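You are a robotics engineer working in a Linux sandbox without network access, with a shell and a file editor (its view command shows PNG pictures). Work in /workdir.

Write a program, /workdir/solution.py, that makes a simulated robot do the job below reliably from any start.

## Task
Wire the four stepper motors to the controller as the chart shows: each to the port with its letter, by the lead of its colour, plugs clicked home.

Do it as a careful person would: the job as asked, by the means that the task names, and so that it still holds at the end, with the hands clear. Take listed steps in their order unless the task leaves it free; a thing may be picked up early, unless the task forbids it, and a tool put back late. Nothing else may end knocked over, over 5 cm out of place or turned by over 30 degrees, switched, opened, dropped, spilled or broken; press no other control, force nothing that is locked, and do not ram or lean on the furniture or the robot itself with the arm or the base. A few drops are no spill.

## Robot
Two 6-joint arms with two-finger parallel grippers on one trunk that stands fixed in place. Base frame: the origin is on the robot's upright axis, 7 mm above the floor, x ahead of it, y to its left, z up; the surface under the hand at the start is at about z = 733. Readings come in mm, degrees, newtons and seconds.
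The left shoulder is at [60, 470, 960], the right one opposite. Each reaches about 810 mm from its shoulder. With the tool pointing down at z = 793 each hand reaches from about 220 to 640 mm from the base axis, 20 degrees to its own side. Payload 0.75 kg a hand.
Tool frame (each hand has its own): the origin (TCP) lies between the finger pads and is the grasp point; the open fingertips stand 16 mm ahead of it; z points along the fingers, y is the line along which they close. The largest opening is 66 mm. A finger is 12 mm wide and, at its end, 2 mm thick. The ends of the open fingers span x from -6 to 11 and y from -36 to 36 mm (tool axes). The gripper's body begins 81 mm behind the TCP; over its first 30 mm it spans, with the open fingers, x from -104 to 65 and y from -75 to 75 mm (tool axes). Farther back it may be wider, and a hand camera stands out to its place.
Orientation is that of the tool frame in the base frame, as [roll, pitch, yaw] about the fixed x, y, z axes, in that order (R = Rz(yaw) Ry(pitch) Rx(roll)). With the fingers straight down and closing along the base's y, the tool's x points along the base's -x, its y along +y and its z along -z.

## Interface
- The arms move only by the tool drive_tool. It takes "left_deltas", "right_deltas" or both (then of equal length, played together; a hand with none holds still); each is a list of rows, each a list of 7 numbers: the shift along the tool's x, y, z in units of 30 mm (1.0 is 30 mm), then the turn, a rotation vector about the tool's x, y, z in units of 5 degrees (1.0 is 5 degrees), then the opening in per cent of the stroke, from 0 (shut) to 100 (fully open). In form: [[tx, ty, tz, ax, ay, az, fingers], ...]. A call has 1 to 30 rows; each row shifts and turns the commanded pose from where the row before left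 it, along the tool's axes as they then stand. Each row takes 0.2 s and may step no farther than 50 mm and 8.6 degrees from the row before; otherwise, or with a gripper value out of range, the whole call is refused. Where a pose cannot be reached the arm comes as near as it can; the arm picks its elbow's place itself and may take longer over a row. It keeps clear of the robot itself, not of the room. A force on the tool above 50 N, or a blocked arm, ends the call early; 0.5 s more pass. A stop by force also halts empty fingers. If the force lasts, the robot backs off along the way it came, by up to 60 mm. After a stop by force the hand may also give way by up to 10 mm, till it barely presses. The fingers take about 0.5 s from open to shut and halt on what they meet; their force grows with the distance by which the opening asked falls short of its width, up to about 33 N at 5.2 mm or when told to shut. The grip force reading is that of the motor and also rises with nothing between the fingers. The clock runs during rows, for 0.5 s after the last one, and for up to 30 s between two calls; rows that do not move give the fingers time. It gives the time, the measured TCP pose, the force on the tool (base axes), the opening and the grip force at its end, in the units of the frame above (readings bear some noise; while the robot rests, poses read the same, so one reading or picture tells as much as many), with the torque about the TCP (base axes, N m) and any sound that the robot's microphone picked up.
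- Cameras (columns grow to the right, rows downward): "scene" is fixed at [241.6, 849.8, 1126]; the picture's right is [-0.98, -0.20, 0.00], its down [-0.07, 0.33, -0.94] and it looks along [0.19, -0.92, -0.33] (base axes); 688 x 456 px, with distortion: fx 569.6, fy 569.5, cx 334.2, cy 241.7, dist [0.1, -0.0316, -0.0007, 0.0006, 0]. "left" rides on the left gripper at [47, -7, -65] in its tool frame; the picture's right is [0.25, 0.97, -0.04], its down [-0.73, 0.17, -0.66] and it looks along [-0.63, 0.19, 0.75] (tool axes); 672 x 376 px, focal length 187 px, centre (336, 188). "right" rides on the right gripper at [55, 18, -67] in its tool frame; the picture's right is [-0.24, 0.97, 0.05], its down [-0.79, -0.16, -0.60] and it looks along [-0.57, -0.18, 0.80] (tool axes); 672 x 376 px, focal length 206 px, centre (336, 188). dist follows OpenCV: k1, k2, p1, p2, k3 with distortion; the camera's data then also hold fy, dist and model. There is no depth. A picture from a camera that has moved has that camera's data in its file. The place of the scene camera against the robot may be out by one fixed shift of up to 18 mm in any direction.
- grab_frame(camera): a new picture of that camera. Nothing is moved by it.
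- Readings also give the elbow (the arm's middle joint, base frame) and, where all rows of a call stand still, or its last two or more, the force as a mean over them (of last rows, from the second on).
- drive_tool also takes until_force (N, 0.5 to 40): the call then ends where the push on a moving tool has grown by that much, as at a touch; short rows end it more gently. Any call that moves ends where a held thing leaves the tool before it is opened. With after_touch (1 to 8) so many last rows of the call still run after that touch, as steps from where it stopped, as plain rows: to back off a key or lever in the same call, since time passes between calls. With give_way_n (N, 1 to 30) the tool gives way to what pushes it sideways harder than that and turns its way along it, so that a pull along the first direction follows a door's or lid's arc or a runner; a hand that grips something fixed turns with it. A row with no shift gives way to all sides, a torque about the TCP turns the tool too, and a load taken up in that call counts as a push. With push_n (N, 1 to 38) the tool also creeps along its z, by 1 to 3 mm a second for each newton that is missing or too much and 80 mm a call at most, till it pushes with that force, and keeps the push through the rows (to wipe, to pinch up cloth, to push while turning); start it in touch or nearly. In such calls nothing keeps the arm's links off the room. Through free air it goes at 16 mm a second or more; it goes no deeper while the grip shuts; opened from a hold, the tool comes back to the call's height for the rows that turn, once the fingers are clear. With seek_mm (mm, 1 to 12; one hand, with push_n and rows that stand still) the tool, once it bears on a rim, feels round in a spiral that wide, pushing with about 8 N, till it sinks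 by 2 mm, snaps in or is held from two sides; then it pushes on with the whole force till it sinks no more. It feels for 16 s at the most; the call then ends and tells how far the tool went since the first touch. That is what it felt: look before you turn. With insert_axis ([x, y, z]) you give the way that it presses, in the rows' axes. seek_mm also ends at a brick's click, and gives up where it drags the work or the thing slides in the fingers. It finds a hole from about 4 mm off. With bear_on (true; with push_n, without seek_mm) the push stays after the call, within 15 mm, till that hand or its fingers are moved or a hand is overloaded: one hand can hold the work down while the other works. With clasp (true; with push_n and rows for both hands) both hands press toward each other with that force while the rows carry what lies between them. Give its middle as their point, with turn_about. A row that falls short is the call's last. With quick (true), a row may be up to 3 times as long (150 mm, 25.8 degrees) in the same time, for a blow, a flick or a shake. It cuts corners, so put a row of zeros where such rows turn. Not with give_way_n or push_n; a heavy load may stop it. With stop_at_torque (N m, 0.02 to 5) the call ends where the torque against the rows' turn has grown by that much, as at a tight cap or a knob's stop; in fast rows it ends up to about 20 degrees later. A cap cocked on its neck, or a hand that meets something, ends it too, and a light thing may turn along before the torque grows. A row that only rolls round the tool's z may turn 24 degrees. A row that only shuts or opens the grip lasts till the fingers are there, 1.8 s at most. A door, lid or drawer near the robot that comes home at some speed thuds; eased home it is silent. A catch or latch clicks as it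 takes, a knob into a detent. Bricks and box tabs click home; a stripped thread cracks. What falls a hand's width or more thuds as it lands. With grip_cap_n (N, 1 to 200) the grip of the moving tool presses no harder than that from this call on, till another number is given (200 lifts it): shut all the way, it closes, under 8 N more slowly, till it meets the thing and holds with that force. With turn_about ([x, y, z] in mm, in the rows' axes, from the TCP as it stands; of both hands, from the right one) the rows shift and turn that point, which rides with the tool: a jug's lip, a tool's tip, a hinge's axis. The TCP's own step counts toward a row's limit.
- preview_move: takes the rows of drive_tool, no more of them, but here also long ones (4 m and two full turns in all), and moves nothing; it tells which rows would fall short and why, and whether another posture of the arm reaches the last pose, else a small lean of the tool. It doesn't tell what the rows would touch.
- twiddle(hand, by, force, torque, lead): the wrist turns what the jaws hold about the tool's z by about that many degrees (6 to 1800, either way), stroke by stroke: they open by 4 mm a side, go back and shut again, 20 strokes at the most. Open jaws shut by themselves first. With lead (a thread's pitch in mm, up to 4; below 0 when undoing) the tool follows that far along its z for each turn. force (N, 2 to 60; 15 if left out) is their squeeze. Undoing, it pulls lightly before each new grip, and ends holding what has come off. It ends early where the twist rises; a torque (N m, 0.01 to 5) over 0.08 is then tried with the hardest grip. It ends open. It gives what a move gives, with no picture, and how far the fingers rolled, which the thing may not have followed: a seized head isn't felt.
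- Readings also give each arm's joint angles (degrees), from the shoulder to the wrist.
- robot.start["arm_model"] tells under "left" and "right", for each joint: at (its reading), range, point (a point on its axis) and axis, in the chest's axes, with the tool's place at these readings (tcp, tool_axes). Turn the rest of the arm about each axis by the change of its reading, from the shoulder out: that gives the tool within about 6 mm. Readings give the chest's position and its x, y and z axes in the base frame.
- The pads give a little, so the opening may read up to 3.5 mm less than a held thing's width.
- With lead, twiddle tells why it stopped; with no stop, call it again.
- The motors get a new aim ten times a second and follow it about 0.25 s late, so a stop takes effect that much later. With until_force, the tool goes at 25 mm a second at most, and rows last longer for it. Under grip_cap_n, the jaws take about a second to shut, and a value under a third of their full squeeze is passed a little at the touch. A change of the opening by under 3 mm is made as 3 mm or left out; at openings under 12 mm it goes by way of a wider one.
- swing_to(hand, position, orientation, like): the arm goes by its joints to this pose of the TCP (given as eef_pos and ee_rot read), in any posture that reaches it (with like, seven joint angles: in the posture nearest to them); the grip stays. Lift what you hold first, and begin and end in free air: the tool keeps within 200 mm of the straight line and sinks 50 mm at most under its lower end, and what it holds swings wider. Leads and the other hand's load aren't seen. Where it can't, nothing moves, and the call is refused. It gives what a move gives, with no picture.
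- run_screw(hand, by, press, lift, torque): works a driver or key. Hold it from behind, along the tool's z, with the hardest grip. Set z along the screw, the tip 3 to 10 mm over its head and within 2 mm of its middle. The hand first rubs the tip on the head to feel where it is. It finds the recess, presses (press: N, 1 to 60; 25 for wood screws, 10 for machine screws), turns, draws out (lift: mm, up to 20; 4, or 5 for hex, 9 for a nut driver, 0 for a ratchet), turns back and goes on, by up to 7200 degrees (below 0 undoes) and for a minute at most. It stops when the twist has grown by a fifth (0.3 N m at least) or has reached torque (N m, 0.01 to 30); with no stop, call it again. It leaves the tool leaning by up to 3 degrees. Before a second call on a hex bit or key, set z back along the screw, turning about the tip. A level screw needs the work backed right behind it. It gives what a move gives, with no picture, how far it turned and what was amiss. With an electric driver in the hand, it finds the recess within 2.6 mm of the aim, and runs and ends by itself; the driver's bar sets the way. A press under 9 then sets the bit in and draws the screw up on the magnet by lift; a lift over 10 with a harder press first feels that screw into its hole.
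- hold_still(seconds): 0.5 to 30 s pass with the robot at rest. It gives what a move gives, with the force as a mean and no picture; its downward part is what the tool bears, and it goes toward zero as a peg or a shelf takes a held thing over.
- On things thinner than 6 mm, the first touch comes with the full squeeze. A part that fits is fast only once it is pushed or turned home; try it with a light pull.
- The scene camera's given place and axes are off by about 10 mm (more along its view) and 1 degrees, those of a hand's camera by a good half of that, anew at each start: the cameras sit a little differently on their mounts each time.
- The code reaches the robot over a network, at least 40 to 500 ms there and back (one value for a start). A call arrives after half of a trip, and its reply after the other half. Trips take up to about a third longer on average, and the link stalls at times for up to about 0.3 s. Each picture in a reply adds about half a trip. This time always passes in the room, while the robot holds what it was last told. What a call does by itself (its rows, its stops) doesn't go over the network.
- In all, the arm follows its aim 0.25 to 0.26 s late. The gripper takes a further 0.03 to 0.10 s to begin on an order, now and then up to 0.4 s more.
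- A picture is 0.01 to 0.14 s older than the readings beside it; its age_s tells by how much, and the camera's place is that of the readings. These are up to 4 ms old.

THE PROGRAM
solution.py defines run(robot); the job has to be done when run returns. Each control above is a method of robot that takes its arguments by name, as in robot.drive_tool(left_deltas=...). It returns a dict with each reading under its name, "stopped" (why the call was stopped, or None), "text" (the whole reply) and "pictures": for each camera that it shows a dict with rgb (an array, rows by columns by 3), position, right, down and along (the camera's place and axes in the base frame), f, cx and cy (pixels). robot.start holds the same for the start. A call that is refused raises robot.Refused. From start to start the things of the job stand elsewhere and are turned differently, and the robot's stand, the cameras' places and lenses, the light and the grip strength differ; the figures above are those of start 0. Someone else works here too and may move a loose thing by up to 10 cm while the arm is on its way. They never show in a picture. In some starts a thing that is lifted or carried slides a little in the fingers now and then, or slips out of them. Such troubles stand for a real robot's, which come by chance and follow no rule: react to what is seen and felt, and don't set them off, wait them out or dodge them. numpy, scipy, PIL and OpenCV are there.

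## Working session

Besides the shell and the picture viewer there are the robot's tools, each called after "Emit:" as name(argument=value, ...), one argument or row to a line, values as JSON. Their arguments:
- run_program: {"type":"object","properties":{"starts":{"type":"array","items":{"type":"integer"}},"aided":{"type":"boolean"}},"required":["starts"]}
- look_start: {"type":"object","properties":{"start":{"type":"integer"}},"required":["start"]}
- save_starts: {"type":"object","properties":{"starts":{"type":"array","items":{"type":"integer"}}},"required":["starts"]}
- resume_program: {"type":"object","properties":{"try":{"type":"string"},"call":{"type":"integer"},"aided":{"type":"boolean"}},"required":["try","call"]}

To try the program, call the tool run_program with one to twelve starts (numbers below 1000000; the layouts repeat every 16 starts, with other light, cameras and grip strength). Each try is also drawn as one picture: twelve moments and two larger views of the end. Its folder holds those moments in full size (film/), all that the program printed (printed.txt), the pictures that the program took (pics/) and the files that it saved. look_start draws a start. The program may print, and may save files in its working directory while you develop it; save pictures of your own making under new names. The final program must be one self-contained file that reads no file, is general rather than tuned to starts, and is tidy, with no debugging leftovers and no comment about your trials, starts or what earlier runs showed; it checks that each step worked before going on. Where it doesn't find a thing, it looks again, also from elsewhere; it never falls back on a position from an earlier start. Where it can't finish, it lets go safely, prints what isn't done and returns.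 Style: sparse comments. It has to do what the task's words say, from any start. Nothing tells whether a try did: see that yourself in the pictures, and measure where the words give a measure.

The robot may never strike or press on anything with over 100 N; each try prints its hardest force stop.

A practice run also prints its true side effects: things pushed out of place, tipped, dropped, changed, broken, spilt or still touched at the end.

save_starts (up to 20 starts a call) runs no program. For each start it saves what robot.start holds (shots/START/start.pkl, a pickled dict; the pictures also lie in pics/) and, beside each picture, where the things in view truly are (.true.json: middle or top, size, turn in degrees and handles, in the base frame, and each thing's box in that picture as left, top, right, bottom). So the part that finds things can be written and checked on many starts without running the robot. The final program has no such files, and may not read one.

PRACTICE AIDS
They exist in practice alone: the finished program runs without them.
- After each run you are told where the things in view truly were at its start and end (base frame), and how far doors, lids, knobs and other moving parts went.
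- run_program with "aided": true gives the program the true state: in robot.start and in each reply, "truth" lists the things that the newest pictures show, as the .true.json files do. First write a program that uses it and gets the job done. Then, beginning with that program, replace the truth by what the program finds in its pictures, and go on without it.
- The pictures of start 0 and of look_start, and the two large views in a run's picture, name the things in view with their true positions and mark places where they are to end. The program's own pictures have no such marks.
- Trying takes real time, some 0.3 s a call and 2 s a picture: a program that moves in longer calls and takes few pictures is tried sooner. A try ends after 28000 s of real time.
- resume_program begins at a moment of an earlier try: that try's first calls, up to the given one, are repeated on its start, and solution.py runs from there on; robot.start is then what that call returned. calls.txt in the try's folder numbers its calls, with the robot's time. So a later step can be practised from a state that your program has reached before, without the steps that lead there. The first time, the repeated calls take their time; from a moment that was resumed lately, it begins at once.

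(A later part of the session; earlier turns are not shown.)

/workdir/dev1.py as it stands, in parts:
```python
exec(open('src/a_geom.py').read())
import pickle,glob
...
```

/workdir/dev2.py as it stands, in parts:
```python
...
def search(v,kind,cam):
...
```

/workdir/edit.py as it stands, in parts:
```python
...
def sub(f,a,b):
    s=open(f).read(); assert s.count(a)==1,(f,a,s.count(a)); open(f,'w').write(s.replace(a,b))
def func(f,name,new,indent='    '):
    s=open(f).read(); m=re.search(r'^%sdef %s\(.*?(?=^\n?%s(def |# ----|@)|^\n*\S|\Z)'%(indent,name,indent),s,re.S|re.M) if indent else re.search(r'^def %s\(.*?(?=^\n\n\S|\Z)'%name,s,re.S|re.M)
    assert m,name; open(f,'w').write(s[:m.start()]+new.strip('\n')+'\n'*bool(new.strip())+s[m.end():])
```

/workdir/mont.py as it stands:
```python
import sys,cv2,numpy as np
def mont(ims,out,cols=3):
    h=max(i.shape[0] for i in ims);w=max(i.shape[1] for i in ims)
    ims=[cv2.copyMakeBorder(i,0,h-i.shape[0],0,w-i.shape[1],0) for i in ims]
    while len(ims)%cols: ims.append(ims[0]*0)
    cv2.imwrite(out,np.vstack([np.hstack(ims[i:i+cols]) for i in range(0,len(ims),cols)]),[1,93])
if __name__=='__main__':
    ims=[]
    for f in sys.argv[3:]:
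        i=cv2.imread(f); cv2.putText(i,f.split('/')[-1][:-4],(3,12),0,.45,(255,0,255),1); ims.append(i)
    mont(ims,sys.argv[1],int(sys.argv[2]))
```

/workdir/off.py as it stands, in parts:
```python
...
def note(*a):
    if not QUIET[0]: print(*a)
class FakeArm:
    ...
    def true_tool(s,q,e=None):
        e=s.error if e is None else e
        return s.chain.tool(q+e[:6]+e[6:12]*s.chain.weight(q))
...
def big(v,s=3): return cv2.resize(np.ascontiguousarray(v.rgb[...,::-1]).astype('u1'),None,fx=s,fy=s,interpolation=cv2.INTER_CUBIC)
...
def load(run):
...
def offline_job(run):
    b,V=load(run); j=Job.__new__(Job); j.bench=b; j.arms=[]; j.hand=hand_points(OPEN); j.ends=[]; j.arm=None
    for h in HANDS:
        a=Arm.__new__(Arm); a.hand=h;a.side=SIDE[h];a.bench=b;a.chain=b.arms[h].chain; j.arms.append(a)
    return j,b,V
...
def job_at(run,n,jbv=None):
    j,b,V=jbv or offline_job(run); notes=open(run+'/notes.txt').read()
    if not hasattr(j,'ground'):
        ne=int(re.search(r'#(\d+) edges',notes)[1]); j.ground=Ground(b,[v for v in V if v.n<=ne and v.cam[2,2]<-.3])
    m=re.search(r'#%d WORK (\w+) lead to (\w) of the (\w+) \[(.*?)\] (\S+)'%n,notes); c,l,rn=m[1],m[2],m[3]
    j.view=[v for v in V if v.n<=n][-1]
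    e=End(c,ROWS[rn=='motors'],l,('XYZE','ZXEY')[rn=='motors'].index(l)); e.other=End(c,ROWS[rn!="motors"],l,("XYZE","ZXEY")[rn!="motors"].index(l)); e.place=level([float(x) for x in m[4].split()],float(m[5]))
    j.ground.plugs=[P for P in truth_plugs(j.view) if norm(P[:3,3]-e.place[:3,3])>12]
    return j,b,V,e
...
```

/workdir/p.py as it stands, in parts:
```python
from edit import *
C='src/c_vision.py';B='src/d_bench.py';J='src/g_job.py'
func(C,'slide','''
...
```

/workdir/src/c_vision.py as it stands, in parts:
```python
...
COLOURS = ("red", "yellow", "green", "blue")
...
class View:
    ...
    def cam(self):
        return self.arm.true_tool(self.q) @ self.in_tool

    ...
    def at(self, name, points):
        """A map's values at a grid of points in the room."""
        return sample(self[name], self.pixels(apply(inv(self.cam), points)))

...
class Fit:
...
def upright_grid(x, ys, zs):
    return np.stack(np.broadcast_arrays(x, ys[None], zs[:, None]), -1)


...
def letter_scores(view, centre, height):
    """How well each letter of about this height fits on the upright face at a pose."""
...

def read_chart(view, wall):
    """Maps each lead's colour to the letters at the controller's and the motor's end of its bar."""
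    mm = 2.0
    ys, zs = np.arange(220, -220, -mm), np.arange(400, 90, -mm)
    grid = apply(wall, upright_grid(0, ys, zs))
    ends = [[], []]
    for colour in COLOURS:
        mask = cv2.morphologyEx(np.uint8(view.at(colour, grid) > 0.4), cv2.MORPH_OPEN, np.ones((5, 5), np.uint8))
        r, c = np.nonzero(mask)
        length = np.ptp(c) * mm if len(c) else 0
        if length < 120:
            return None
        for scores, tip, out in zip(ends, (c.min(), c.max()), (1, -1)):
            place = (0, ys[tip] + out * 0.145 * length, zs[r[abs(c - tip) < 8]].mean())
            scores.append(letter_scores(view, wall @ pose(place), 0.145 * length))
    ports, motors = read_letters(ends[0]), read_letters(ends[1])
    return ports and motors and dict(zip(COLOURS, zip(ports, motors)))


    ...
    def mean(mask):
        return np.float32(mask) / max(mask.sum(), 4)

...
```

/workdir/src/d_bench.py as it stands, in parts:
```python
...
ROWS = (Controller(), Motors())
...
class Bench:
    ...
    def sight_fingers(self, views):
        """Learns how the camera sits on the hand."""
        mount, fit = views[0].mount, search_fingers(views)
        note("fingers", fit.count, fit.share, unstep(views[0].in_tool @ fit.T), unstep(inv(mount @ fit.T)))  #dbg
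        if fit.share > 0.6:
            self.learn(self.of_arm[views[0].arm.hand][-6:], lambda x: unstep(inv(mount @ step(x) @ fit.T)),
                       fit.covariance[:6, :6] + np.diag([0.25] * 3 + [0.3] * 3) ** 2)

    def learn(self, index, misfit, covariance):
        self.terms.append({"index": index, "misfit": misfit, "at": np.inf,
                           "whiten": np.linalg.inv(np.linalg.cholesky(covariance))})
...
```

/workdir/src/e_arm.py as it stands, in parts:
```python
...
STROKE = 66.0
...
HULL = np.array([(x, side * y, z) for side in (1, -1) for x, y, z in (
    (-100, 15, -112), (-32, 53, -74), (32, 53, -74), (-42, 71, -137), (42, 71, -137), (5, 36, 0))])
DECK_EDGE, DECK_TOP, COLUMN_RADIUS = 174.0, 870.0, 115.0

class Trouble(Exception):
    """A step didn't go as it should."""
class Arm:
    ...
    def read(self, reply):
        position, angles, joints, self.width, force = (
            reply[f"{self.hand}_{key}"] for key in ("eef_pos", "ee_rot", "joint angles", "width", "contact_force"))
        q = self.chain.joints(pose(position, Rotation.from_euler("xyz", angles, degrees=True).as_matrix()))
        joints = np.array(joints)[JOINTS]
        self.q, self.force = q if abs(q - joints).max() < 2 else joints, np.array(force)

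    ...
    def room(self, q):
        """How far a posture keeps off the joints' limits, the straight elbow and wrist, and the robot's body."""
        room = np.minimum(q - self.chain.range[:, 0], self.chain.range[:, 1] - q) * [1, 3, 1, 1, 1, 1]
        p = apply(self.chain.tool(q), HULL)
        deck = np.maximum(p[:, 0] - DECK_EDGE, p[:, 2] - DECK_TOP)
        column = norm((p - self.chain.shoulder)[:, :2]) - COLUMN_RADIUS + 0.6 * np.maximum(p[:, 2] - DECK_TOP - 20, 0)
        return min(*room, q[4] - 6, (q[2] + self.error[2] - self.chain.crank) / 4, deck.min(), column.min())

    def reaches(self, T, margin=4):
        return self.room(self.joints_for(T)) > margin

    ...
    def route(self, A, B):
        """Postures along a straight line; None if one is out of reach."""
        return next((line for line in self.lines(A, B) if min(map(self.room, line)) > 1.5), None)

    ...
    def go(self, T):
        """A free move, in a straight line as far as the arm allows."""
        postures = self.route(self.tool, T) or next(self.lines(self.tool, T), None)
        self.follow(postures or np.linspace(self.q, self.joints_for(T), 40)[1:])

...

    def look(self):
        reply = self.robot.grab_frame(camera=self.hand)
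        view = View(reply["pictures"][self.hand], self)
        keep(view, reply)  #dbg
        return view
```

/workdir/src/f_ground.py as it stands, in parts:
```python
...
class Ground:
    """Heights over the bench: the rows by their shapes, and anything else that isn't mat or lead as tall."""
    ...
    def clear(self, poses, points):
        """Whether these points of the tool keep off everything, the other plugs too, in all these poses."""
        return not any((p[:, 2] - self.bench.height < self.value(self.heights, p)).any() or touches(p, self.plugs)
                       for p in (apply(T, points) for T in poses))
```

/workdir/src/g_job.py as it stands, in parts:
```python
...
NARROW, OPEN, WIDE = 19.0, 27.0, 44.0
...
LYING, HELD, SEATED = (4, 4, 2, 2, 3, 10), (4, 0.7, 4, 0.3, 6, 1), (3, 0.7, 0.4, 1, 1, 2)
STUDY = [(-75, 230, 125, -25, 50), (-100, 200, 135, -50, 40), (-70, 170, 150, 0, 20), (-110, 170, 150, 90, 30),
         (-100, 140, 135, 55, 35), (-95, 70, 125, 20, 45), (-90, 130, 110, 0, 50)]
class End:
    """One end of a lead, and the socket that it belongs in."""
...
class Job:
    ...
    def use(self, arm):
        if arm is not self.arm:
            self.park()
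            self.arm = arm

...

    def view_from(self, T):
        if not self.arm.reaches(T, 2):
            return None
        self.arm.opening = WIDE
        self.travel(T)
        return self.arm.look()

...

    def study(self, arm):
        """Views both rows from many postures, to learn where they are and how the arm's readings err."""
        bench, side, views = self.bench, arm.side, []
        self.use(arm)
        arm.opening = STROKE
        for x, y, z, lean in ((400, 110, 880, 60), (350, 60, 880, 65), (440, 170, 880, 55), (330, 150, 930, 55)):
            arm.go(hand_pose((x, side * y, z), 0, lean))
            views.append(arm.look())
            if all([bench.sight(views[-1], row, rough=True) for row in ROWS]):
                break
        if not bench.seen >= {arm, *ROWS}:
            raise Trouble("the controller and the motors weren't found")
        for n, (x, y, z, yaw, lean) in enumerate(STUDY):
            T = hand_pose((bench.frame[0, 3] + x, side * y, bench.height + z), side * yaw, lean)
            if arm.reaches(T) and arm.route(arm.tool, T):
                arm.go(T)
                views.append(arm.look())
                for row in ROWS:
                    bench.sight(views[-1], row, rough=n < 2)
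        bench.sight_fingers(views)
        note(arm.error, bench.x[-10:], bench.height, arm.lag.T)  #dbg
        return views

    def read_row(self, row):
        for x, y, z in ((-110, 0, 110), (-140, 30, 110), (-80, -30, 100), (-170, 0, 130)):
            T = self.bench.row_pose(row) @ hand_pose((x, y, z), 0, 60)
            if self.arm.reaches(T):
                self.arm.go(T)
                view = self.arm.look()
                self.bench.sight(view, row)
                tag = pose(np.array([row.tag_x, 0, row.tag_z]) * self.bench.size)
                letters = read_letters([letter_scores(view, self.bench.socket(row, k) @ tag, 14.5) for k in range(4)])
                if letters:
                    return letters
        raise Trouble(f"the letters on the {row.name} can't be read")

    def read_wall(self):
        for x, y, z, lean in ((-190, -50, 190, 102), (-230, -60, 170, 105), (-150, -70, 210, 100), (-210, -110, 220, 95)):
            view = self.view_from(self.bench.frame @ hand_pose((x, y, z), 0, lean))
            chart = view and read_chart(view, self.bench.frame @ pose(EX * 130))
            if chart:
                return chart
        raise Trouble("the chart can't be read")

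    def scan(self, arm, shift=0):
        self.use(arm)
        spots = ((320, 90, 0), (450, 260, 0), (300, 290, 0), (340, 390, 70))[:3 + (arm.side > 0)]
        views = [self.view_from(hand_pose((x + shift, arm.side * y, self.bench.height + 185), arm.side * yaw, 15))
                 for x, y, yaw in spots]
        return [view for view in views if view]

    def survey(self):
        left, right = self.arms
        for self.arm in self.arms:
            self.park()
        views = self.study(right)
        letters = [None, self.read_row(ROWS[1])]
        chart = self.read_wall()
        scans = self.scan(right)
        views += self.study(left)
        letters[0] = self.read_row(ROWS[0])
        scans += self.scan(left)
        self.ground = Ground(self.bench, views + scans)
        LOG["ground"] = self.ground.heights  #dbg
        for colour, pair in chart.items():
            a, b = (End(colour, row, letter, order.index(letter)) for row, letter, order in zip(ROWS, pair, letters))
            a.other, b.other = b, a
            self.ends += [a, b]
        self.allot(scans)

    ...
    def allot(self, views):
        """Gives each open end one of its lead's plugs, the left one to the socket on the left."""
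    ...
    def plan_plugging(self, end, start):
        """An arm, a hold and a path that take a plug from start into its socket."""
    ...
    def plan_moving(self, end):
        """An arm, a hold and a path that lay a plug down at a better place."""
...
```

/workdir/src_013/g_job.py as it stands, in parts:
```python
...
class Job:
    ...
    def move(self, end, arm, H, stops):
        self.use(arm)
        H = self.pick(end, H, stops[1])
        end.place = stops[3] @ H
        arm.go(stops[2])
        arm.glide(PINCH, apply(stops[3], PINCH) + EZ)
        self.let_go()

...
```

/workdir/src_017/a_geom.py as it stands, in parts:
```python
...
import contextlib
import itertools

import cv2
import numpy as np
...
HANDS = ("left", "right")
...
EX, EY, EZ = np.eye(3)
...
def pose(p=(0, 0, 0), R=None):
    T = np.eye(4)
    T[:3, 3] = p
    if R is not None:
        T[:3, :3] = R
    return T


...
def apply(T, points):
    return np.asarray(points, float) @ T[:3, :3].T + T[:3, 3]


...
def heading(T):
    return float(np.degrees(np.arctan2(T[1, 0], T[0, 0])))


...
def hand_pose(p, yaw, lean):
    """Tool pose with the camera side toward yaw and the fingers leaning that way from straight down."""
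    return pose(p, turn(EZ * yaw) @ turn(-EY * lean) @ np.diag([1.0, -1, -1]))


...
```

```bash
cd /workdir && python3 - <<'E'
from off import *
for run in sorted(glob.glob('runs/020*')+glob.glob('runs/018*')+glob.glob('runs/017*')):
    L=pickle.load(open(run+'/log.pkl','rb'))
    for h in HANDS:
        p=[v['pic'] for v in L['views'] if v['hand']==h]
        if p: print(run,h,{k:v for k,v in p[0].items() if k not in('position','right','down','along')},[q['age_s'] for q in p[:6]])
E
```

```text
runs/017_start1 left {'f': 183.5, 'cx': 336.0, 'cy': 188.0, 'age_s': 0.023} [0.023, 0.036, 0.039, 0.026, 0.024, 0.023]
runs/017_start1 right {'f': 225.0, 'cx': 336.0, 'cy': 188.0, 'age_s': 0.029} [0.029, 0.032, 0.029, 0.023, 0.051, 0.033]
runs/017_start12 left {'f': 227.0, 'cx': 336.0, 'cy': 188.0, 'age_s': 0.023} [0.023, 0.04, 0.034, 0.04, 0.036, 0.051]
runs/017_start12 right {'f': 200.9, 'cx': 336.0, 'cy': 188.0, 'age_s': 0.048} [0.048, 0.041, 0.042, 0.028, 0.03, 0.035]
runs/017_start3 left {'f': 187.3, 'cx': 336.0, 'cy': 188.0, 'age_s': 0.029} [0.029, 0.04, 0.05, 0.042, 0.04, 0.023]
runs/017_start3 right {'f': 184.6, 'cx': 336.0, 'cy': 188.0, 'age_s': 0.047} [0.047, 0.038, 0.049, 0.047, 0.025, 0.034]
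runs/017_start4 left {'f': 223.2, 'cx': 336.0, 'cy': 188.0, 'age_s': 0.039} [0.039, 0.036, 0.043, 0.028, 0.049, 0.025]
runs/017_start4 right {'f': 219.9, 'cx': 336.0, 'cy': 188.0, 'age_s': 0.045} [0.045, 0.032, 0.055, 0.025, 0.05, 0.037]
runs/018_start11 left {'f': 206.3, 'cx': 336.0, 'cy': 188.0, 'age_s': 0.093} [0.093, 0.079, 0.084, 0.08, 0.087, 0.076]
runs/018_start11 right {'f': 195.7, 'cx': 336.0, 'cy': 188.0, 'age_s': 0.067} [0.067, 0.092, 0.095, 0.09, 0.089, 0.073]
runs/018_start5 left {'f': 230.7, 'cx': 336.0, 'cy': 188.0, 'age_s': 0.029} [0.029, 0.031, 0.048, 0.039, 0.031, 0.05]
runs/018_start5 right {'f': 189.0, 'cx': 336.0, 'cy': 188.0, 'age_s': 0.041} [0.041, 0.031, 0.022, 0.023, 0.052, 0.051]
runs/018_start6 left {'f': 192.3, 'cx': 336.0, 'cy': 188.0, 'age_s': 0.046} [0.046, 0.056, 0.05, 0.054, 0.03, 0.052]
runs/018_start6 right {'f': 212.8, 'cx': 336.0, 'cy': 188.0, 'age_s': 0.039} [0.039, 0.026, 0.034, 0.041, 0.034, 0.05]
runs/018_start7 left {'f': 205.8, 'cx': 336.0, 'cy': 188.0, 'age_s': 0.032} [0.032, 0.026, 0.037, 0.038, 0.017, 0.02]
runs/018_start7 right {'f': 210.0, 'cx': 336.0, 'cy': 188.0, 'age_s': 0.021} [0.021, 0.032, 0.044, 0.023, 0.031, 0.038]
runs/018_start8 left {'f': 205.8, 'cx': 336.0, 'cy': 188.0, 'age_s': 0.03} [0.03, 0.024, 0.037, 0.03, 0.041, 0.046]
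runs/018_start8 right {'f': 227.1, 'cx': 336.0, 'cy': 188.0, 'age_s': 0.045} [0.045, 0.042, 0.049, 0.053, 0.03, 0.031]
runs/018_start9 left {'f': 224.0, 'cx': 336.0, 'cy': 188.0, 'age_s': 0.043} [0.043, 0.05, 0.035, 0.027, 0.026, 0.029]
runs/018_start9 right {'f': 190.7, 'cx': 336.0, 'cy': 188.0, 'age_s': 0.023} [0.023, 0.03, 0.029, 0.031, 0.043, 0.052]
runs/020_start10 right {'f': 213.7, 'cx': 336.0, 'cy': 188.0, 'age_s': 0.044} [0.044, 0.047, 0.039, 0.043, 0.043, 0.024]
runs/020_start13 left {'f': 205.4, 'cx': 336.0, 'cy': 188.0, 'age_s': 0.021} [0.021, 0.027, 0.037, 0.047, 0.031, 0.021]
runs/020_start13 right {'f': 216.8, 'cx': 336.0, 'cy': 188.0, 'age_s': 0.032} [0.032, 0.02, 0.048, 0.04, 0.022, 0.018]
runs/020_start14 left {'f': 210.1, 'cx': 336.0, 'cy': 188.0, 'age_s': 0.051} [0.051, 0.025, 0.023, 0.024, 0.034, 0.044]
runs/020_start14 right {'f': 188.1, 'cx': 336.0, 'cy': 188.0, 'age_s': 0.043} [0.043, 0.021, 0.022, 0.034, 0.026, 0.047]
runs/020_start15 left {'f': 230.0, 'cx': 336.0, 'cy': 188.0, 'age_s': 0.035} [0.035, 0.038, 0.022, 0.048, 0.045, 0.035]
runs/020_start15 right {'f': 208.9, 'cx': 336.0, 'cy': 188.0, 'age_s': 0.037} [0.037, 0.05, 0.04, 0.054, 0.047, 0.054]
runs/020_start16 left {'f': 197.3, 'cx': 336.0, 'cy': 188.0, 'age_s': 0.053} [0.053, 0.039, 0.029, 0.056, 0.023, 0.028]
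runs/020_start16 right {'f': 185.2, 'cx': 336.0, 'cy': 188.0, 'age_s': 0.048} [0.048, 0.037, 0.052, 0.054, 0.045, 0.048]
runs/020_start18 left {'f': 221.4, 'cx': 336.0, 'cy': 188.0, 'age_s': 0.101} [0.101, 0.108, 0.111, 0.105, 0.095, 0.108]
runs/020_start18 right {'f': 222.0, 'cx': 336.0, 'cy': 188.0, 'age_s': 0.116} [0.116, 0.101, 0.097, 0.096, 0.12, 0.107]
runs/020_start22 left {'f': 229.0, 'cx': 336.0, 'cy': 188.0, 'age_s': 0.04} [0.04, 0.027, 0.048, 0.05, 0.02, 0.048]
runs/020_start22 right {'f': 187.9, 'cx': 336.0, 'cy': 188.0, 'age_s': 0.028} [0.028, 0.034, 0.036, 0.024, 0.028, 0.026]
runs/020_start24 left {'f': 222.8, 'cx': 336.0, 'cy': 188.0, 'age_s': 0.053} [0.053, 0.057, 0.043, 0.031, 0.034, 0.051]
runs/020_start24 right {'f': 196.9, 'cx': 336.0, 'cy': 188.0, 'age_s': 0.026} [0.026, 0.04, 0.029, 0.047, 0.024, 0.042]
```

```bash
cd /workdir && python3 - <<'E'
from off import *
for run in ['runs/020_start18','runs/020_start14','runs/018_start11']:
    L=pickle.load(open(run+'/log.pkl','rb')); M={m['n']:m for m in L['moves']}
    print(run)
    for v in L['views'][:9]:
        print(v['n'],v['q']-M[v['n']-1]['q'])
E
head -30 runs/020_start18/calls.txt | cut -c1-150; head -12 runs/020_start14/calls.txt | cut -c1-150
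```

```text
runs/020_start18
4 [0. 0. 0. 0. 0. 0.]
6 [0. 0. 0. 0. 0. 0.]
9 [0. 0. 0. 0. 0. 0.]
12 [0. 0. 0. 0. 0. 0.]
14 [0. 0. 0. 0. 0. 0.]
16 [0. 0. 0. 0. 0. 0.]
18 [0. 0. 0. 0. 0. 0.]
20 [0. 0. 0. 0. 0. 0.]
22 [0. 0. 0. 0. 0. 0.]
runs/020_start14
4 [0. 0. 0. 0. 0. 0.]
6 [0. 0. 0. 0. 0. 0.]
9 [0. 0. 0. 0. 0. 0.]
12 [0. 0. 0. 0. 0. 0.]
14 [0. 0. 0. 0. 0. 0.]
16 [0. 0. 0. 0. 0. 0.]
18 [0. 0. 0. 0. 0. 0.]
20 [0. 0. 0. 0. 0. 0.]
22 [0. 0. 0. 0. 0. 0.]
runs/018_start11
4 [0. 0. 0. 0. 0. 0.]
6 [0. 0. 0. 0. 0. 0.]
8 [0. 0. 0. 0. 0. 0.]
11 [0. 0. 0. 0. 0. 0.]
14 [0. 0. 0. 0. 0. 0.]
16 [0. 0. 0. 0. 0. 0.]
18 [0. 0. 0. 0. 0. 0.]
20 [0. 0. 0. 0. 0. 0.]
22 [0. 0. 0. 0. 0. 0.]
1 3.8 s drive_tool
2 7.6 s drive_tool
3 11.0 s drive_tool
4 11.1 s grab_frame
5 14.1 s drive_tool
6 14.2 s grab_frame
7 20.9 s drive_tool
8 25.1 s drive_tool
9 25.1 s grab_frame
10 31.9 s drive_tool
11 36.8 s drive_tool
12 36.9 s grab_frame
13 40.2 s drive_tool
14 40.2 s grab_frame
15 42.1 s drive_tool
16 42.2 s grab_frame
17 44.0 s drive_tool
18 44.0 s grab_frame
19 45.6 s drive_tool
20 45.6 s grab_frame
21 47.5 s drive_tool
22 47.5 s grab_frame
23 49.0 s drive_tool
24 50.7 s drive_tool
25 50.8 s grab_frame
26 54.1 s drive_tool
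27 54.1 s grab_frame
28 56.8 s drive_tool
29 56.8 s grab_frame
30 58.9 s drive_tool
1 3.9 s drive_tool
2 7.8 s drive_tool
3 11.4 s drive_tool
4 11.8 s grab_frame
5 14.9 s drive_tool
6 15.2 s grab_frame
7 22.6 s drive_tool
8 26.9 s drive_tool
9 27.1 s grab_frame
10 34.3 s drive_tool
11 39.8 s drive_tool
12 40.0 s grab_frame
```

```bash
cd /workdir && grep -n "letters" runs/020*/notes.txt | cut -c1-140 | head -40; python3 - <<'E'
from off import *
import re
ims=[]
for run in ['runs/020_start10','runs/020_start14']:
    b,V=load(run); notes=open(run+'/notes.txt').read()
    for v in V:
        if v.n<40 and v.arm.true_tool(v.q)[2,2]>0: ims.append(big(v,1)); print(v.n,v.arm.true_tool(v.q)[:3,3],v.q)
cv2.imwrite('v/m.jpg',np.hstack(ims[:2]))
E
```

```text
runs/020_start10/notes.txt:21:  56.0 #22 letters ['Z', 'X', 'E', 'Y'] 3.67 0.5
runs/020_start10/notes.txt:22:  59.7 #25 letters ['X', 'Y', 'Z', 'E'] 2.96 0.44
runs/020_start10/notes.txt:23:  59.7 #25 letters ['X', 'Y', 'Z', 'E'] 2.39 0.21
runs/020_start13/notes.txt:21:  48.9 #22 letters ['Z', 'X', 'E', 'Y'] 3.61 0.57
runs/020_start13/notes.txt:22:  52.4 #25 letters ['X', 'Y', 'Z', 'E'] 2.76 0.28
runs/020_start13/notes.txt:23:  52.4 #25 letters ['X', 'Y', 'Z', 'E'] 2.81 0.27
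runs/020_start13/notes.txt:44: 104.5 #52 letters ['X', 'Y', 'Z', 'E'] 3.58 0.53
runs/020_start14/notes.txt:21:  52.1 #22 letters ['Z', 'X', 'E', 'Y'] 3.5 0.43
runs/020_start14/notes.txt:22:  55.6 #25 letters ['X', 'Y', 'Z', 'E'] 3.47 0.65
runs/020_start14/notes.txt:23:  55.6 #25 letters ['X', 'Y', 'Z', 'E'] 3.5 0.65
runs/020_start14/notes.txt:44: 111.6 #52 letters ['X', 'Y', 'Z', 'E'] 3.61 0.59
runs/020_start15/notes.txt:21:  49.0 #22 letters ['Z', 'X', 'E', 'Y'] 3.59 0.57
runs/020_start15/notes.txt:22:  51.0 #24 letters ['X', 'Y', 'Z', 'E'] 3.43 0.66
runs/020_start15/notes.txt:23:  51.0 #24 letters ['X', 'Y', 'Z', 'E'] 2.75 0.31
runs/020_start15/notes.txt:44: 103.0 #51 letters ['X', 'Y', 'Z', 'E'] 3.61 0.57
runs/020_start16/notes.txt:21:  51.4 #22 letters ['Z', 'X', 'E', 'Y'] 3.56 0.47
runs/020_start16/notes.txt:22:  53.6 #24 letters ['X', 'Y', 'Z', 'E'] 3.71 0.69
runs/020_start16/notes.txt:23:  53.6 #24 letters ['X', 'Y', 'Z', 'E'] 3.35 0.55
runs/020_start16/notes.txt:44: 110.1 #51 letters ['X', 'Y', 'Z', 'E'] 3.68 0.57
runs/020_start18/notes.txt:21:  47.5 #22 letters ['Z', 'X', 'E', 'Y'] 3.58 0.57
runs/020_start18/notes.txt:22:  50.7 #25 letters ['X', 'Y', 'Z', 'E'] 3.13 0.55
runs/020_start18/notes.txt:23:  50.7 #25 letters ['X', 'Y', 'Z', 'E'] 2.9 0.37
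runs/020_start18/notes.txt:44: 101.7 #52 letters ['X', 'Y', 'Z', 'E'] 3.49 0.48
runs/020_start22/notes.txt:21:  50.5 #22 letters ['Z', 'X', 'E', 'Y'] 3.49 0.47
runs/020_start22/notes.txt:22:  52.7 #24 letters ['X', 'Y', 'Z', 'E'] 3.61 0.71
runs/020_start22/notes.txt:23:  52.7 #24 letters ['X', 'Y', 'Z', 'E'] 3.5 0.71
runs/020_start22/notes.txt:44: 106.9 #51 letters ['X', 'Y', 'Z', 'E'] 3.69 0.52
runs/020_start24/notes.txt:21:  55.9 #22 letters ['Z', 'X', 'E', 'Y'] 3.67 0.53
runs/020_start24/notes.txt:22:  59.7 #25 letters ['X', 'Y', 'Z', 'E'] 3.47 0.68
runs/020_start24/notes.txt:23:  59.7 #25 letters ['X', 'Y', 'Z', 'E'] 3.42 0.68
runs/020_start24/notes.txt:44: 121.8 #52 letters ['X', 'Y', 'Z', 'E'] 3.65 0.53
25 [341.28  45.09 925.77] [  80.42   56.75   72.24 -105.62   89.6   -46.1 ]
25 [362.24 -37.98 937.15] [  75.46   44.88   96.55 -109.22   90.37  -35.79]
```

View /workdir/v/m.jpg

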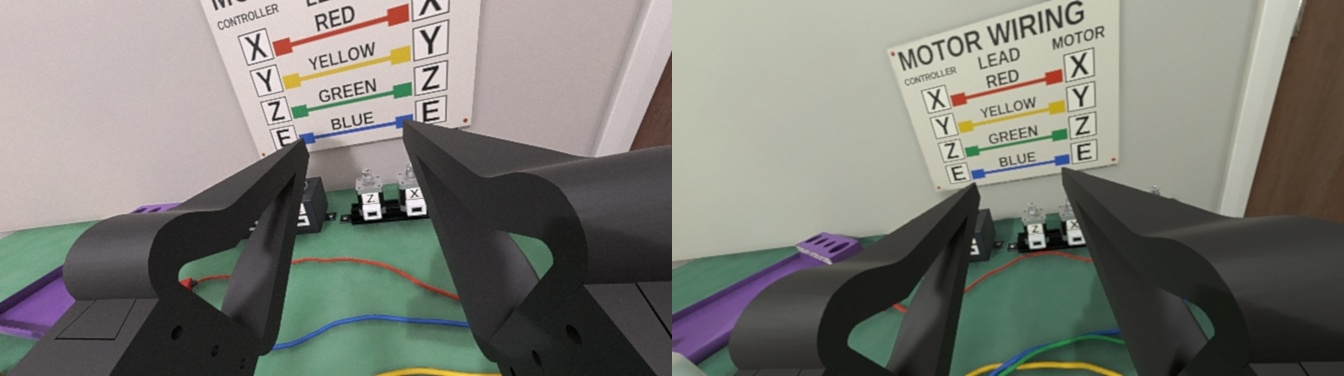

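```bash
cd /workdir && python3 - <<'E'
from edit import *
f='src/c_vision.py'
func(f,'read_chart','''
def chart_scores(view, wall):
    """For the controller's and the motor's end of each lead's bar, how well each letter fits beside it."""
    mm = 2.0
    ys, zs = np.arange(220, -220, -mm), np.arange(400, 90, -mm)
    grid, scores = apply(wall, upright_grid(0, ys, zs)), np.zeros((2, 4, 4))
    for k, colour in enumerate(COLOURS):
        mask = cv2.morphologyEx(np.uint8(view.at(colour, grid) > 0.4), cv2.MORPH_OPEN, np.ones((5, 5), np.uint8))
        r, c = np.nonzero(mask)
        if len(c) and (length := np.ptp(c) * mm) > 120:
            for side, tip, out in zip(scores, (c.min(), c.max()), (1, -1)):
                place = (0, ys[tip] + out * 0.145 * length, zs[r[abs(c - tip) < 8]].mean())
                side[k] = letter_scores(view, wall @ pose(place), 0.145 * length)
    return scores
''',indent='')
sub('src/a_geom.py','import itertools\n','import itertools\nimport time\n')
f='src/e_arm.py'
sub(f,'''    def look(self):
''','''    def look(self):
        """A picture, taken late enough not to date from the last move."""
        time.sleep(0.3)
''')
sub(f,'174.0, 870.0, 115.0','186.0, 897.0, 115.0')
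sub(f,'0.6 * np.maximum(p[:, 2] - DECK_TOP - 20, 0)','0.6 * np.maximum(p[:, 2] - DECK_TOP, 0)')
sub(f,'(42, 71, -137), (5, 36, 0))])','(42, 71, -137), (5, 36, 0), (-25, 25, -200))])')
f='src/g_job.py'
func(f,'view_from','''
    def view_from(self, T, opening=WIDE, direct=False):
        """A picture from this pose, or from as far toward it as the arm got."""
        self.arm.opening = opening
        with contextlib.suppress(Trouble):
            (self.arm.go if direct else self.travel)(T)
        return self.arm.look()
''')
func(f,'study','''
    def study(self, arm):
        """Views both rows from many postures, to learn where they are and how the arm's readings err."""
        bench, side, views, missed = self.bench, arm.side, [], []

        def sight(T):
            views.append(self.view_from(T, STROKE, direct=True))
            missed.extend((views[-1], row) for row in ROWS if not bench.sight(views[-1], row))

        self.use(arm)
        for x, y, z, yaw, lean in SEARCH:
            if not bench.seen >= {arm, *ROWS}:
                sight(hand_pose((x, side * y, z), side * yaw, lean))
        if not bench.seen >= {arm, *ROWS}:
            raise Trouble("the controller and the motors weren't found")
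        for x, y, z, yaw, lean in STUDY:
            T = hand_pose((bench.frame[0, 3] + x, side * y, bench.height + z), side * yaw, lean)
            if arm.reaches(T) and arm.route(arm.tool, T):
                sight(T)
        bench.sight_fingers(views)
        for view, row in missed:
            bench.sight(view, row)
        note(arm.error, bench.x[-10:], bench.height, arm.lag.T)  #dbg
        note("chi", [round(float(np.sum((t['whiten'] @ t['misfit'](bench.x[t['index']])) ** 2))) for t in bench.terms])  #dbg
        return views
''')
sub(f,'''                self.arm.go(T)
                view = self.arm.look()
                self.bench.sight(view, row)''','''                view = self.view_from(T, STROKE, direct=True)
                self.bench.sight(view, row)''')
func(f,'read_wall','''
    def read_chart(self):
        """Gives each lead's colour with the letters of its port and its motor."""
        frame, best = self.bench.frame, np.zeros((2, 4, 4))
        poses = [frame @ hand_pose((x, y, z), 0, lean) for x, y, z, lean in (
            (-215, -50, 240, 99), (-190, -70, 270, 101), (-215, -90, 230, 92), (-160, -110, 250, 96))]
        for T in filter(self.arm.reaches, poses):
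            scores = chart_scores(self.view_from(T), frame @ pose(EX * 130))
            best = np.where((scores.max(2) > best.max(2))[..., None], scores, best)
            ports, motors = map(read_letters, best)
            if ports and motors:
                return list(zip(COLOURS, ports, motors))
        raise Trouble("the chart can't be read")
''')
func(f,'scan','''
    def scan(self, arm, shift=0):
        self.use(arm)
        spots = ((320, 90, 0), (450, 260, 0), (300, 290, 0), (340, 390, 70))[:3 + (arm.side > 0)]
        poses = [hand_pose((x + shift, arm.side * y, self.bench.height + 185), arm.side * yaw, 15)
                 for x, y, yaw in spots]
        return [self.view_from(T) for T in poses if arm.reaches(T, 2)]
''')
sub(f,'chart = self.read_wall()','chart = self.read_chart()')
sub(f,'for colour, pair in chart.items():','for colour, *pair in chart:')
sub(f,'STUDY = [','''SEARCH = [(400, 110, 880, 0, 60), (370, 60, 880, -15, 60), (440, 170, 880, 0, 55), (340, 150, 930, 0, 55),
          (420, 40, 900, -25, 55)]
STUDY = [''')
sub('src/d_bench.py','''[0.3] * 3) ** 2)
''','''[0.3] * 3) ** 2)
        for view in views:
            view.maps.clear()
''')
E
cat t25.py t9.py t15.py; grep -n "WORK\|TROUBLE\|drag" runs/020_start13/notes.txt | tail -32 | cut -c1-170
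```

```text
from off import *
QUIET[0]=0
for run,ns in (('018_start5',[64,344]),('018_start6',[121,142,345]),('017_start1',[64,135]),('018_start8',[329,404])):
    jbv=offline_job('runs/'+run)
    for n in ns:
        QUIET[0]=1; j,b,V,e=job_at('runs/'+run,n,jbv); QUIET[0]=0; t=time.time(); print(run,n,end=' ')
        p=j.plan_plugging(e,e.place); m=j.plan_moving(e); print(bool(p),bool(m),round(time.time()-t,1),end=' ')
        try: j.plan_dragging(e)
        except Trouble as x: print(x)
bad=[]
for x in range(230,600,30):
    row=''
    for y in range(520,-460,-30):
        p=np.r_[x,y,b.height+TRAVEL]; arm=j.nearer_first(p)[0]
        n=sum(arm.reaches(level(p,arm.side*yaw)@hand_pose((-back,0,0),0,lean)) for back, lean in ((70, 25), (0, 5), (130, 45)) for yaw in (20, 75, -15, 120)); row+='%x'%n
    print(x,row)
from off import *
ims=[]
for s in (1,3,4,5,6,7,8,9,11,14):
    j,b,V=offline_job('runs/011_start%d'%s); sc=tagged(b,V,'scan'); t=time.time()
    QUIET[0]=0;j.ground=Ground(b,tagged(b,V,'cal')+sc);QUIET[0]=1
    for c,l in zip(COLOURS,'XYZE'):
        e=[End(c,r,l,o.index(l)) for r,o in zip(ROWS,('XYZE','ZXEY'))]; e[0].other,e[1].other=e[::-1]; j.ends+=e
    j.allot(sc); out=''
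    for e in j.ends:
        if e.place is None: out+=' NONE'; continue
        j.view=sc[0]; j.ground.plugs=[x.place for x in j.ends if x is not e and x.place is not None]
        p=j.plan_plugging(e,e.place); k=''
        if not p: p=j.plan_moving(e); k='MOVE-'
        if k: out+=' | '+e.colour[0]+'(%.0f,%.0f,%.0f)'%(*e.place[:2,3],heading(e.place))+(' %s%s%.0f/%.0f'%(k,p[0].hand[0],np.degrees(np.arccos(-p[2][0][2,2])),p[2][1][2,3]-p[2][0][2,3]) if p else ' DRAG')
    print(s,'%.1fs'%(time.time()-t),out)
    ims.append(np.ascontiguousarray(cv2.applyColorMap(np.uint8(np.clip(j.ground.heights+20+10*(j.ground.inland>0),0,170)*1.5),cv2.COLORMAP_VIRIDIS).transpose(1,0,2)[::-1,::-1][:190]))
mont(ims[:9],'v/m.jpg',3); print(len(j.hand))
from off import *
run=sys.argv[1]; jbv=offline_job(run); ims=[]
for n in map(int,sys.argv[2:]):
    j,b,V,e=job_at(run,n,jbv); print(n,e,e.place[:3,3],heading(e.place))
    for arm in j.arms:
        print(' ',arm.hand,'plug',[(int(arm.reaches(e.place@inv(H))),int(j.ground.clear([e.place@inv(H)],j.hand))) for H in PLUGGING_HOLDS],'move',[(int(arm.reaches(e.place@inv(H))),int(j.ground.clear([e.place@inv(H)],j.hand))) for H in MOVING_HOLDS])
    R=list(itertools.islice(j.resting_places(e),12)); print('  rest',[(P[:2,3].round().tolist(),round(heading(P))) for P in R])
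    ims.append(draw_ground(j,e,R[:1]))
cv2.imwrite('v/m.jpg',np.vstack(ims[:2]))
469: 586.1 #429 TROUBLE the left arm was stopped (out of reach)
472: 592.4 #434 WORK green lead to Z of the controller [321.53  63.56 747.97] 31.54 MOVE left 25
476: 599.1 #438 TROUBLE the left arm was stopped (out of reach)
479: 604.3 #443 WORK green lead to Z of the controller [321.71  63.59 747.97] 29.65 DRAG False False
480: 604.3 #443 drag 48.49 [280.92  37.85 742.97] [280.92 -22.15 742.97] left 0 0
486: 623.3 #459 WORK green lead to Z of the controller [319.86   6.12 747.97] 32.65 MOVE left 25
490: 629.1 #463 TROUBLE the left arm was stopped (out of reach)
493: 635.2 #468 WORK green lead to Z of the controller [319.49   6.24 747.97] 31.56 MOVE left 25
497: 642.0 #472 TROUBLE the left arm was stopped (out of reach)
500: 647.2 #477 WORK green lead to Z of the controller [319.3    6.4  747.97] 29.37 DRAG False False
501: 647.2 #477 drag 48.86 [278.3  -19.69 742.97] [278.3  -79.69 742.97] right 0 0
507: 674.8 #495 WORK green lead to Z of the controller [310.97 -44.62 747.97] 37.38 MOVE left 25
517: 711.7 #519 WORK green lead to Z of the controller [361.18  45.98 747.97] 27.08 PLUG left 40
519: 714.5 #521 TROUBLE the left arm was stopped (out of reach)
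522: 717.9 #524 WORK green lead to Z of the controller [361.12  46.4  747.97] 25.29 PLUG left 40
524: 721.3 #526 TROUBLE the left arm was stopped (out of reach)
527: 724.1 #529 WORK green lead to Z of the controller [360.93  45.85 747.97] 26.8 DRAG False False
528: 724.1 #529 drag 48.67 [317.14  25.21 742.97] [265.17  -4.79 742.97] left 0 0
534: 743.1 #545 WORK green lead to Z of the controller [304.65  28.7  747.97] 30.78 MOVE left 25
544: 776.6 #568 WORK green lead to Z of the controller [360.7   45.99 747.97] 23.34 PLUG left 40
546: 779.5 #570 TROUBLE the left arm was stopped (out of reach)
549: 782.9 #573 WORK green lead to Z of the controller [361.08  46.12 747.97] 25.06 PLUG left 40
551: 786.6 #575 TROUBLE the left arm was stopped (out of reach)
554: 789.3 #578 WORK green lead to Z of the controller [361.11  46.08 747.97] 23.68 DRAG False False
555: 789.3 #578 drag 48.44 [317.71  25.17 742.97] [265.74  -4.83 742.97] left 0 0
561: 808.8 #594 WORK green lead to Z of the controller [310.36  17.49 747.97] 27.25 MOVE left 25
571: 841.9 #616 WORK green lead to Z of the controller [362.53  44.28 747.97] 22.3 PLUG left 40
573: 844.8 #618 TROUBLE the left arm was stopped (out of reach)
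576: 848.1 #621 WORK green lead to Z of the controller [362.21  44.45 747.97] 23.5 PLUG left 40
578: 851.5 #623 TROUBLE the left arm was stopped (out of reach)
581: 854.1 #626 WORK green lead to Z of the controller [361.74  44.12 747.97] 24.69 DRAG False False
582: 854.1 #626 drag 48.56 [317.41  24.92 742.97] [265.45  -5.08 742.97] left 0 0
```

```bash
cd /workdir && cat > t32.py <<'E'
from off import *
import off
for run in sys.argv[1:]:
    notes=open(run+'/notes.txt').read()
    if 'edges' not in notes: continue
    j,b,V=offline_job(run); ne=int(re.search(r'#(\d+) edges',notes)[1]); W=[v for v in V if v.n<=ne and v.cam[2,2]<-.3]
    for r in ROWS: r.taken=set()
    j.ground=Ground(b,W); sc=[v for v in W if v.width<50 and v.arm.true_tool(v.q)[2,2]<-.8]
    for c,l in zip(COLOURS,'XYZE'):
        e=[End(c,r,l,o.index(l)) for r,o in zip(ROWS,('XYZE','ZXEY'))]; e[0].other,e[1].other=e[::-1]; j.ends+=e
    j.allot(sc)
    for edge,top in ((174,870),(186,897)):
      off.DECK_EDGE,off.DECK_TOP=edge,top; out=''; t=time.time()
      for e in j.ends:
        if e.place is None: out+=' NONE'; continue
        j.view=sc[0]; j.ground.plugs=[x.place for x in j.ends if x is not e and x.place is not None]
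        p=j.plan_plugging(e,e.place); k=''
        if not p: p=j.plan_moving(e); k='M'
        if k: out+=' | '+e.colour[0]+'(%.0f,%.0f,%.0f)'%(*e.place[:2,3],heading(e.place))+(' %s%s%.0f'%(k,p[0].hand[0],np.degrees(np.arccos(-p[2][0][2,2]))) if p else ' DRAG')
      print(run[5:],edge,'%.1fs'%(time.time()-t),out)
E
python3 t32.py runs/017* runs/018* runs/020_start1[34568]
```

```text
017_start1 174 0.8s  | r(504,192,124) Ml25 | r(528,-311,-68) DRAG
017_start1 186 0.9s  | r(504,192,124) Ml25 | r(528,-311,-68) DRAG
017_start12 174 0.8s  | r(502,-292,-76) Mr25 | y(318,-262,-108) DRAG | g(289,-265,-124) DRAG
017_start12 186 0.8s  | r(502,-292,-76) Mr25 | y(318,-262,-108) DRAG | g(289,-265,-124) DRAG
017_start3 174 1.9s  | r(439,-160,-92) Mr25 | g(276,-197,-108) Mr25
017_start3 186 1.7s  | r(439,-160,-92) Mr25 | g(276,-197,-108) Mr25
017_start4 174 1.5s  | r(428,238,132) Ml25 | b(406,-164,-76) Mr25
017_start4 186 1.6s  | r(428,238,132) Ml25 | b(406,-164,-76) Mr25
018_start11 174 3.3s  | r(423,294,148) Ml10 | r(552,-163,-92) Mr10 | g(419,-111,-84) Mr25 | b(405,255,156) Ml10
018_start11 186 3.2s  | r(423,294,148) Ml10 | r(552,-163,-92) Mr10 | g(419,-111,-84) Mr25 | b(405,255,156) Ml10
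018_start5 174 1.8s  | r(516,184,68) DRAG | r(556,-304,-108) Mr25 | b(506,-193,-92) Mr25
018_start5 186 1.7s  | r(516,184,68) DRAG | r(556,-304,-108) Mr25 | b(506,-193,-92) Mr25
018_start6 174 2.3s  | r(488,164,84) Ml25 | r(387,-313,-140) Mr10 | b(547,165,84) DRAG | b(432,-305,76) Mr5
018_start6 186 2.4s  | r(488,164,84) Ml25 | r(387,-313,-140) Mr10 | b(547,165,84) DRAG | b(432,-305,76) Mr5
018_start7 174 1.0s  | r(556,-322,-92) Mr25
018_start7 186 1.0s  | r(556,-322,-92) Mr25
018_start8 174 1.4s  | g(255,-152,-100) DRAG | b(488,-114,-76) Mr10
018_start8 186 1.3s  | g(255,-152,-100) DRAG | b(488,-114,-76) Mr10
018_start9 174 1.1s  | r(501,253,92) DRAG | r(470,-246,-140) Mr25
018_start9 186 0.9s  | r(501,253,92) DRAG | r(470,-246,-140) Mr25
020_start13 174 0.8s  | r(522,236,100) Ml20 | y(328,-250,-100) DRAG
020_start13 186 0.7s  | r(522,236,100) Ml20 | y(328,-250,-100) DRAG
020_start14 174 0.8s  | r(493,-258,-108) DRAG | g(299,256,116) Ml10 | b(334,257,92) DRAG
020_start14 186 0.8s  | r(493,-258,-108) DRAG | g(299,256,116) Ml10 | b(334,257,92) DRAG
020_start15 174 0.2s  | y(480,-209,-100) DRAG
020_start15 186 0.2s  | y(480,-209,-100) DRAG
020_start16 174 4.4s  | r(498,-122,-108) Mr5 | g(393,383,92) DRAG | g(265,-116,-116) Ml20 | b(479,388,108) DRAG | b(432,-85,-140) Mr10
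020_start16 186 4.0s  | r(498,-122,-108) Mr5 | g(393,383,92) DRAG | g(265,-116,-116) Ml20 | b(479,388,108) DRAG | b(432,-85,-140) Mr10
020_start18 174 0.9s  | r(405,182,156) Ml10
020_start18 186 0.9s  | r(405,182,156) Ml10
```

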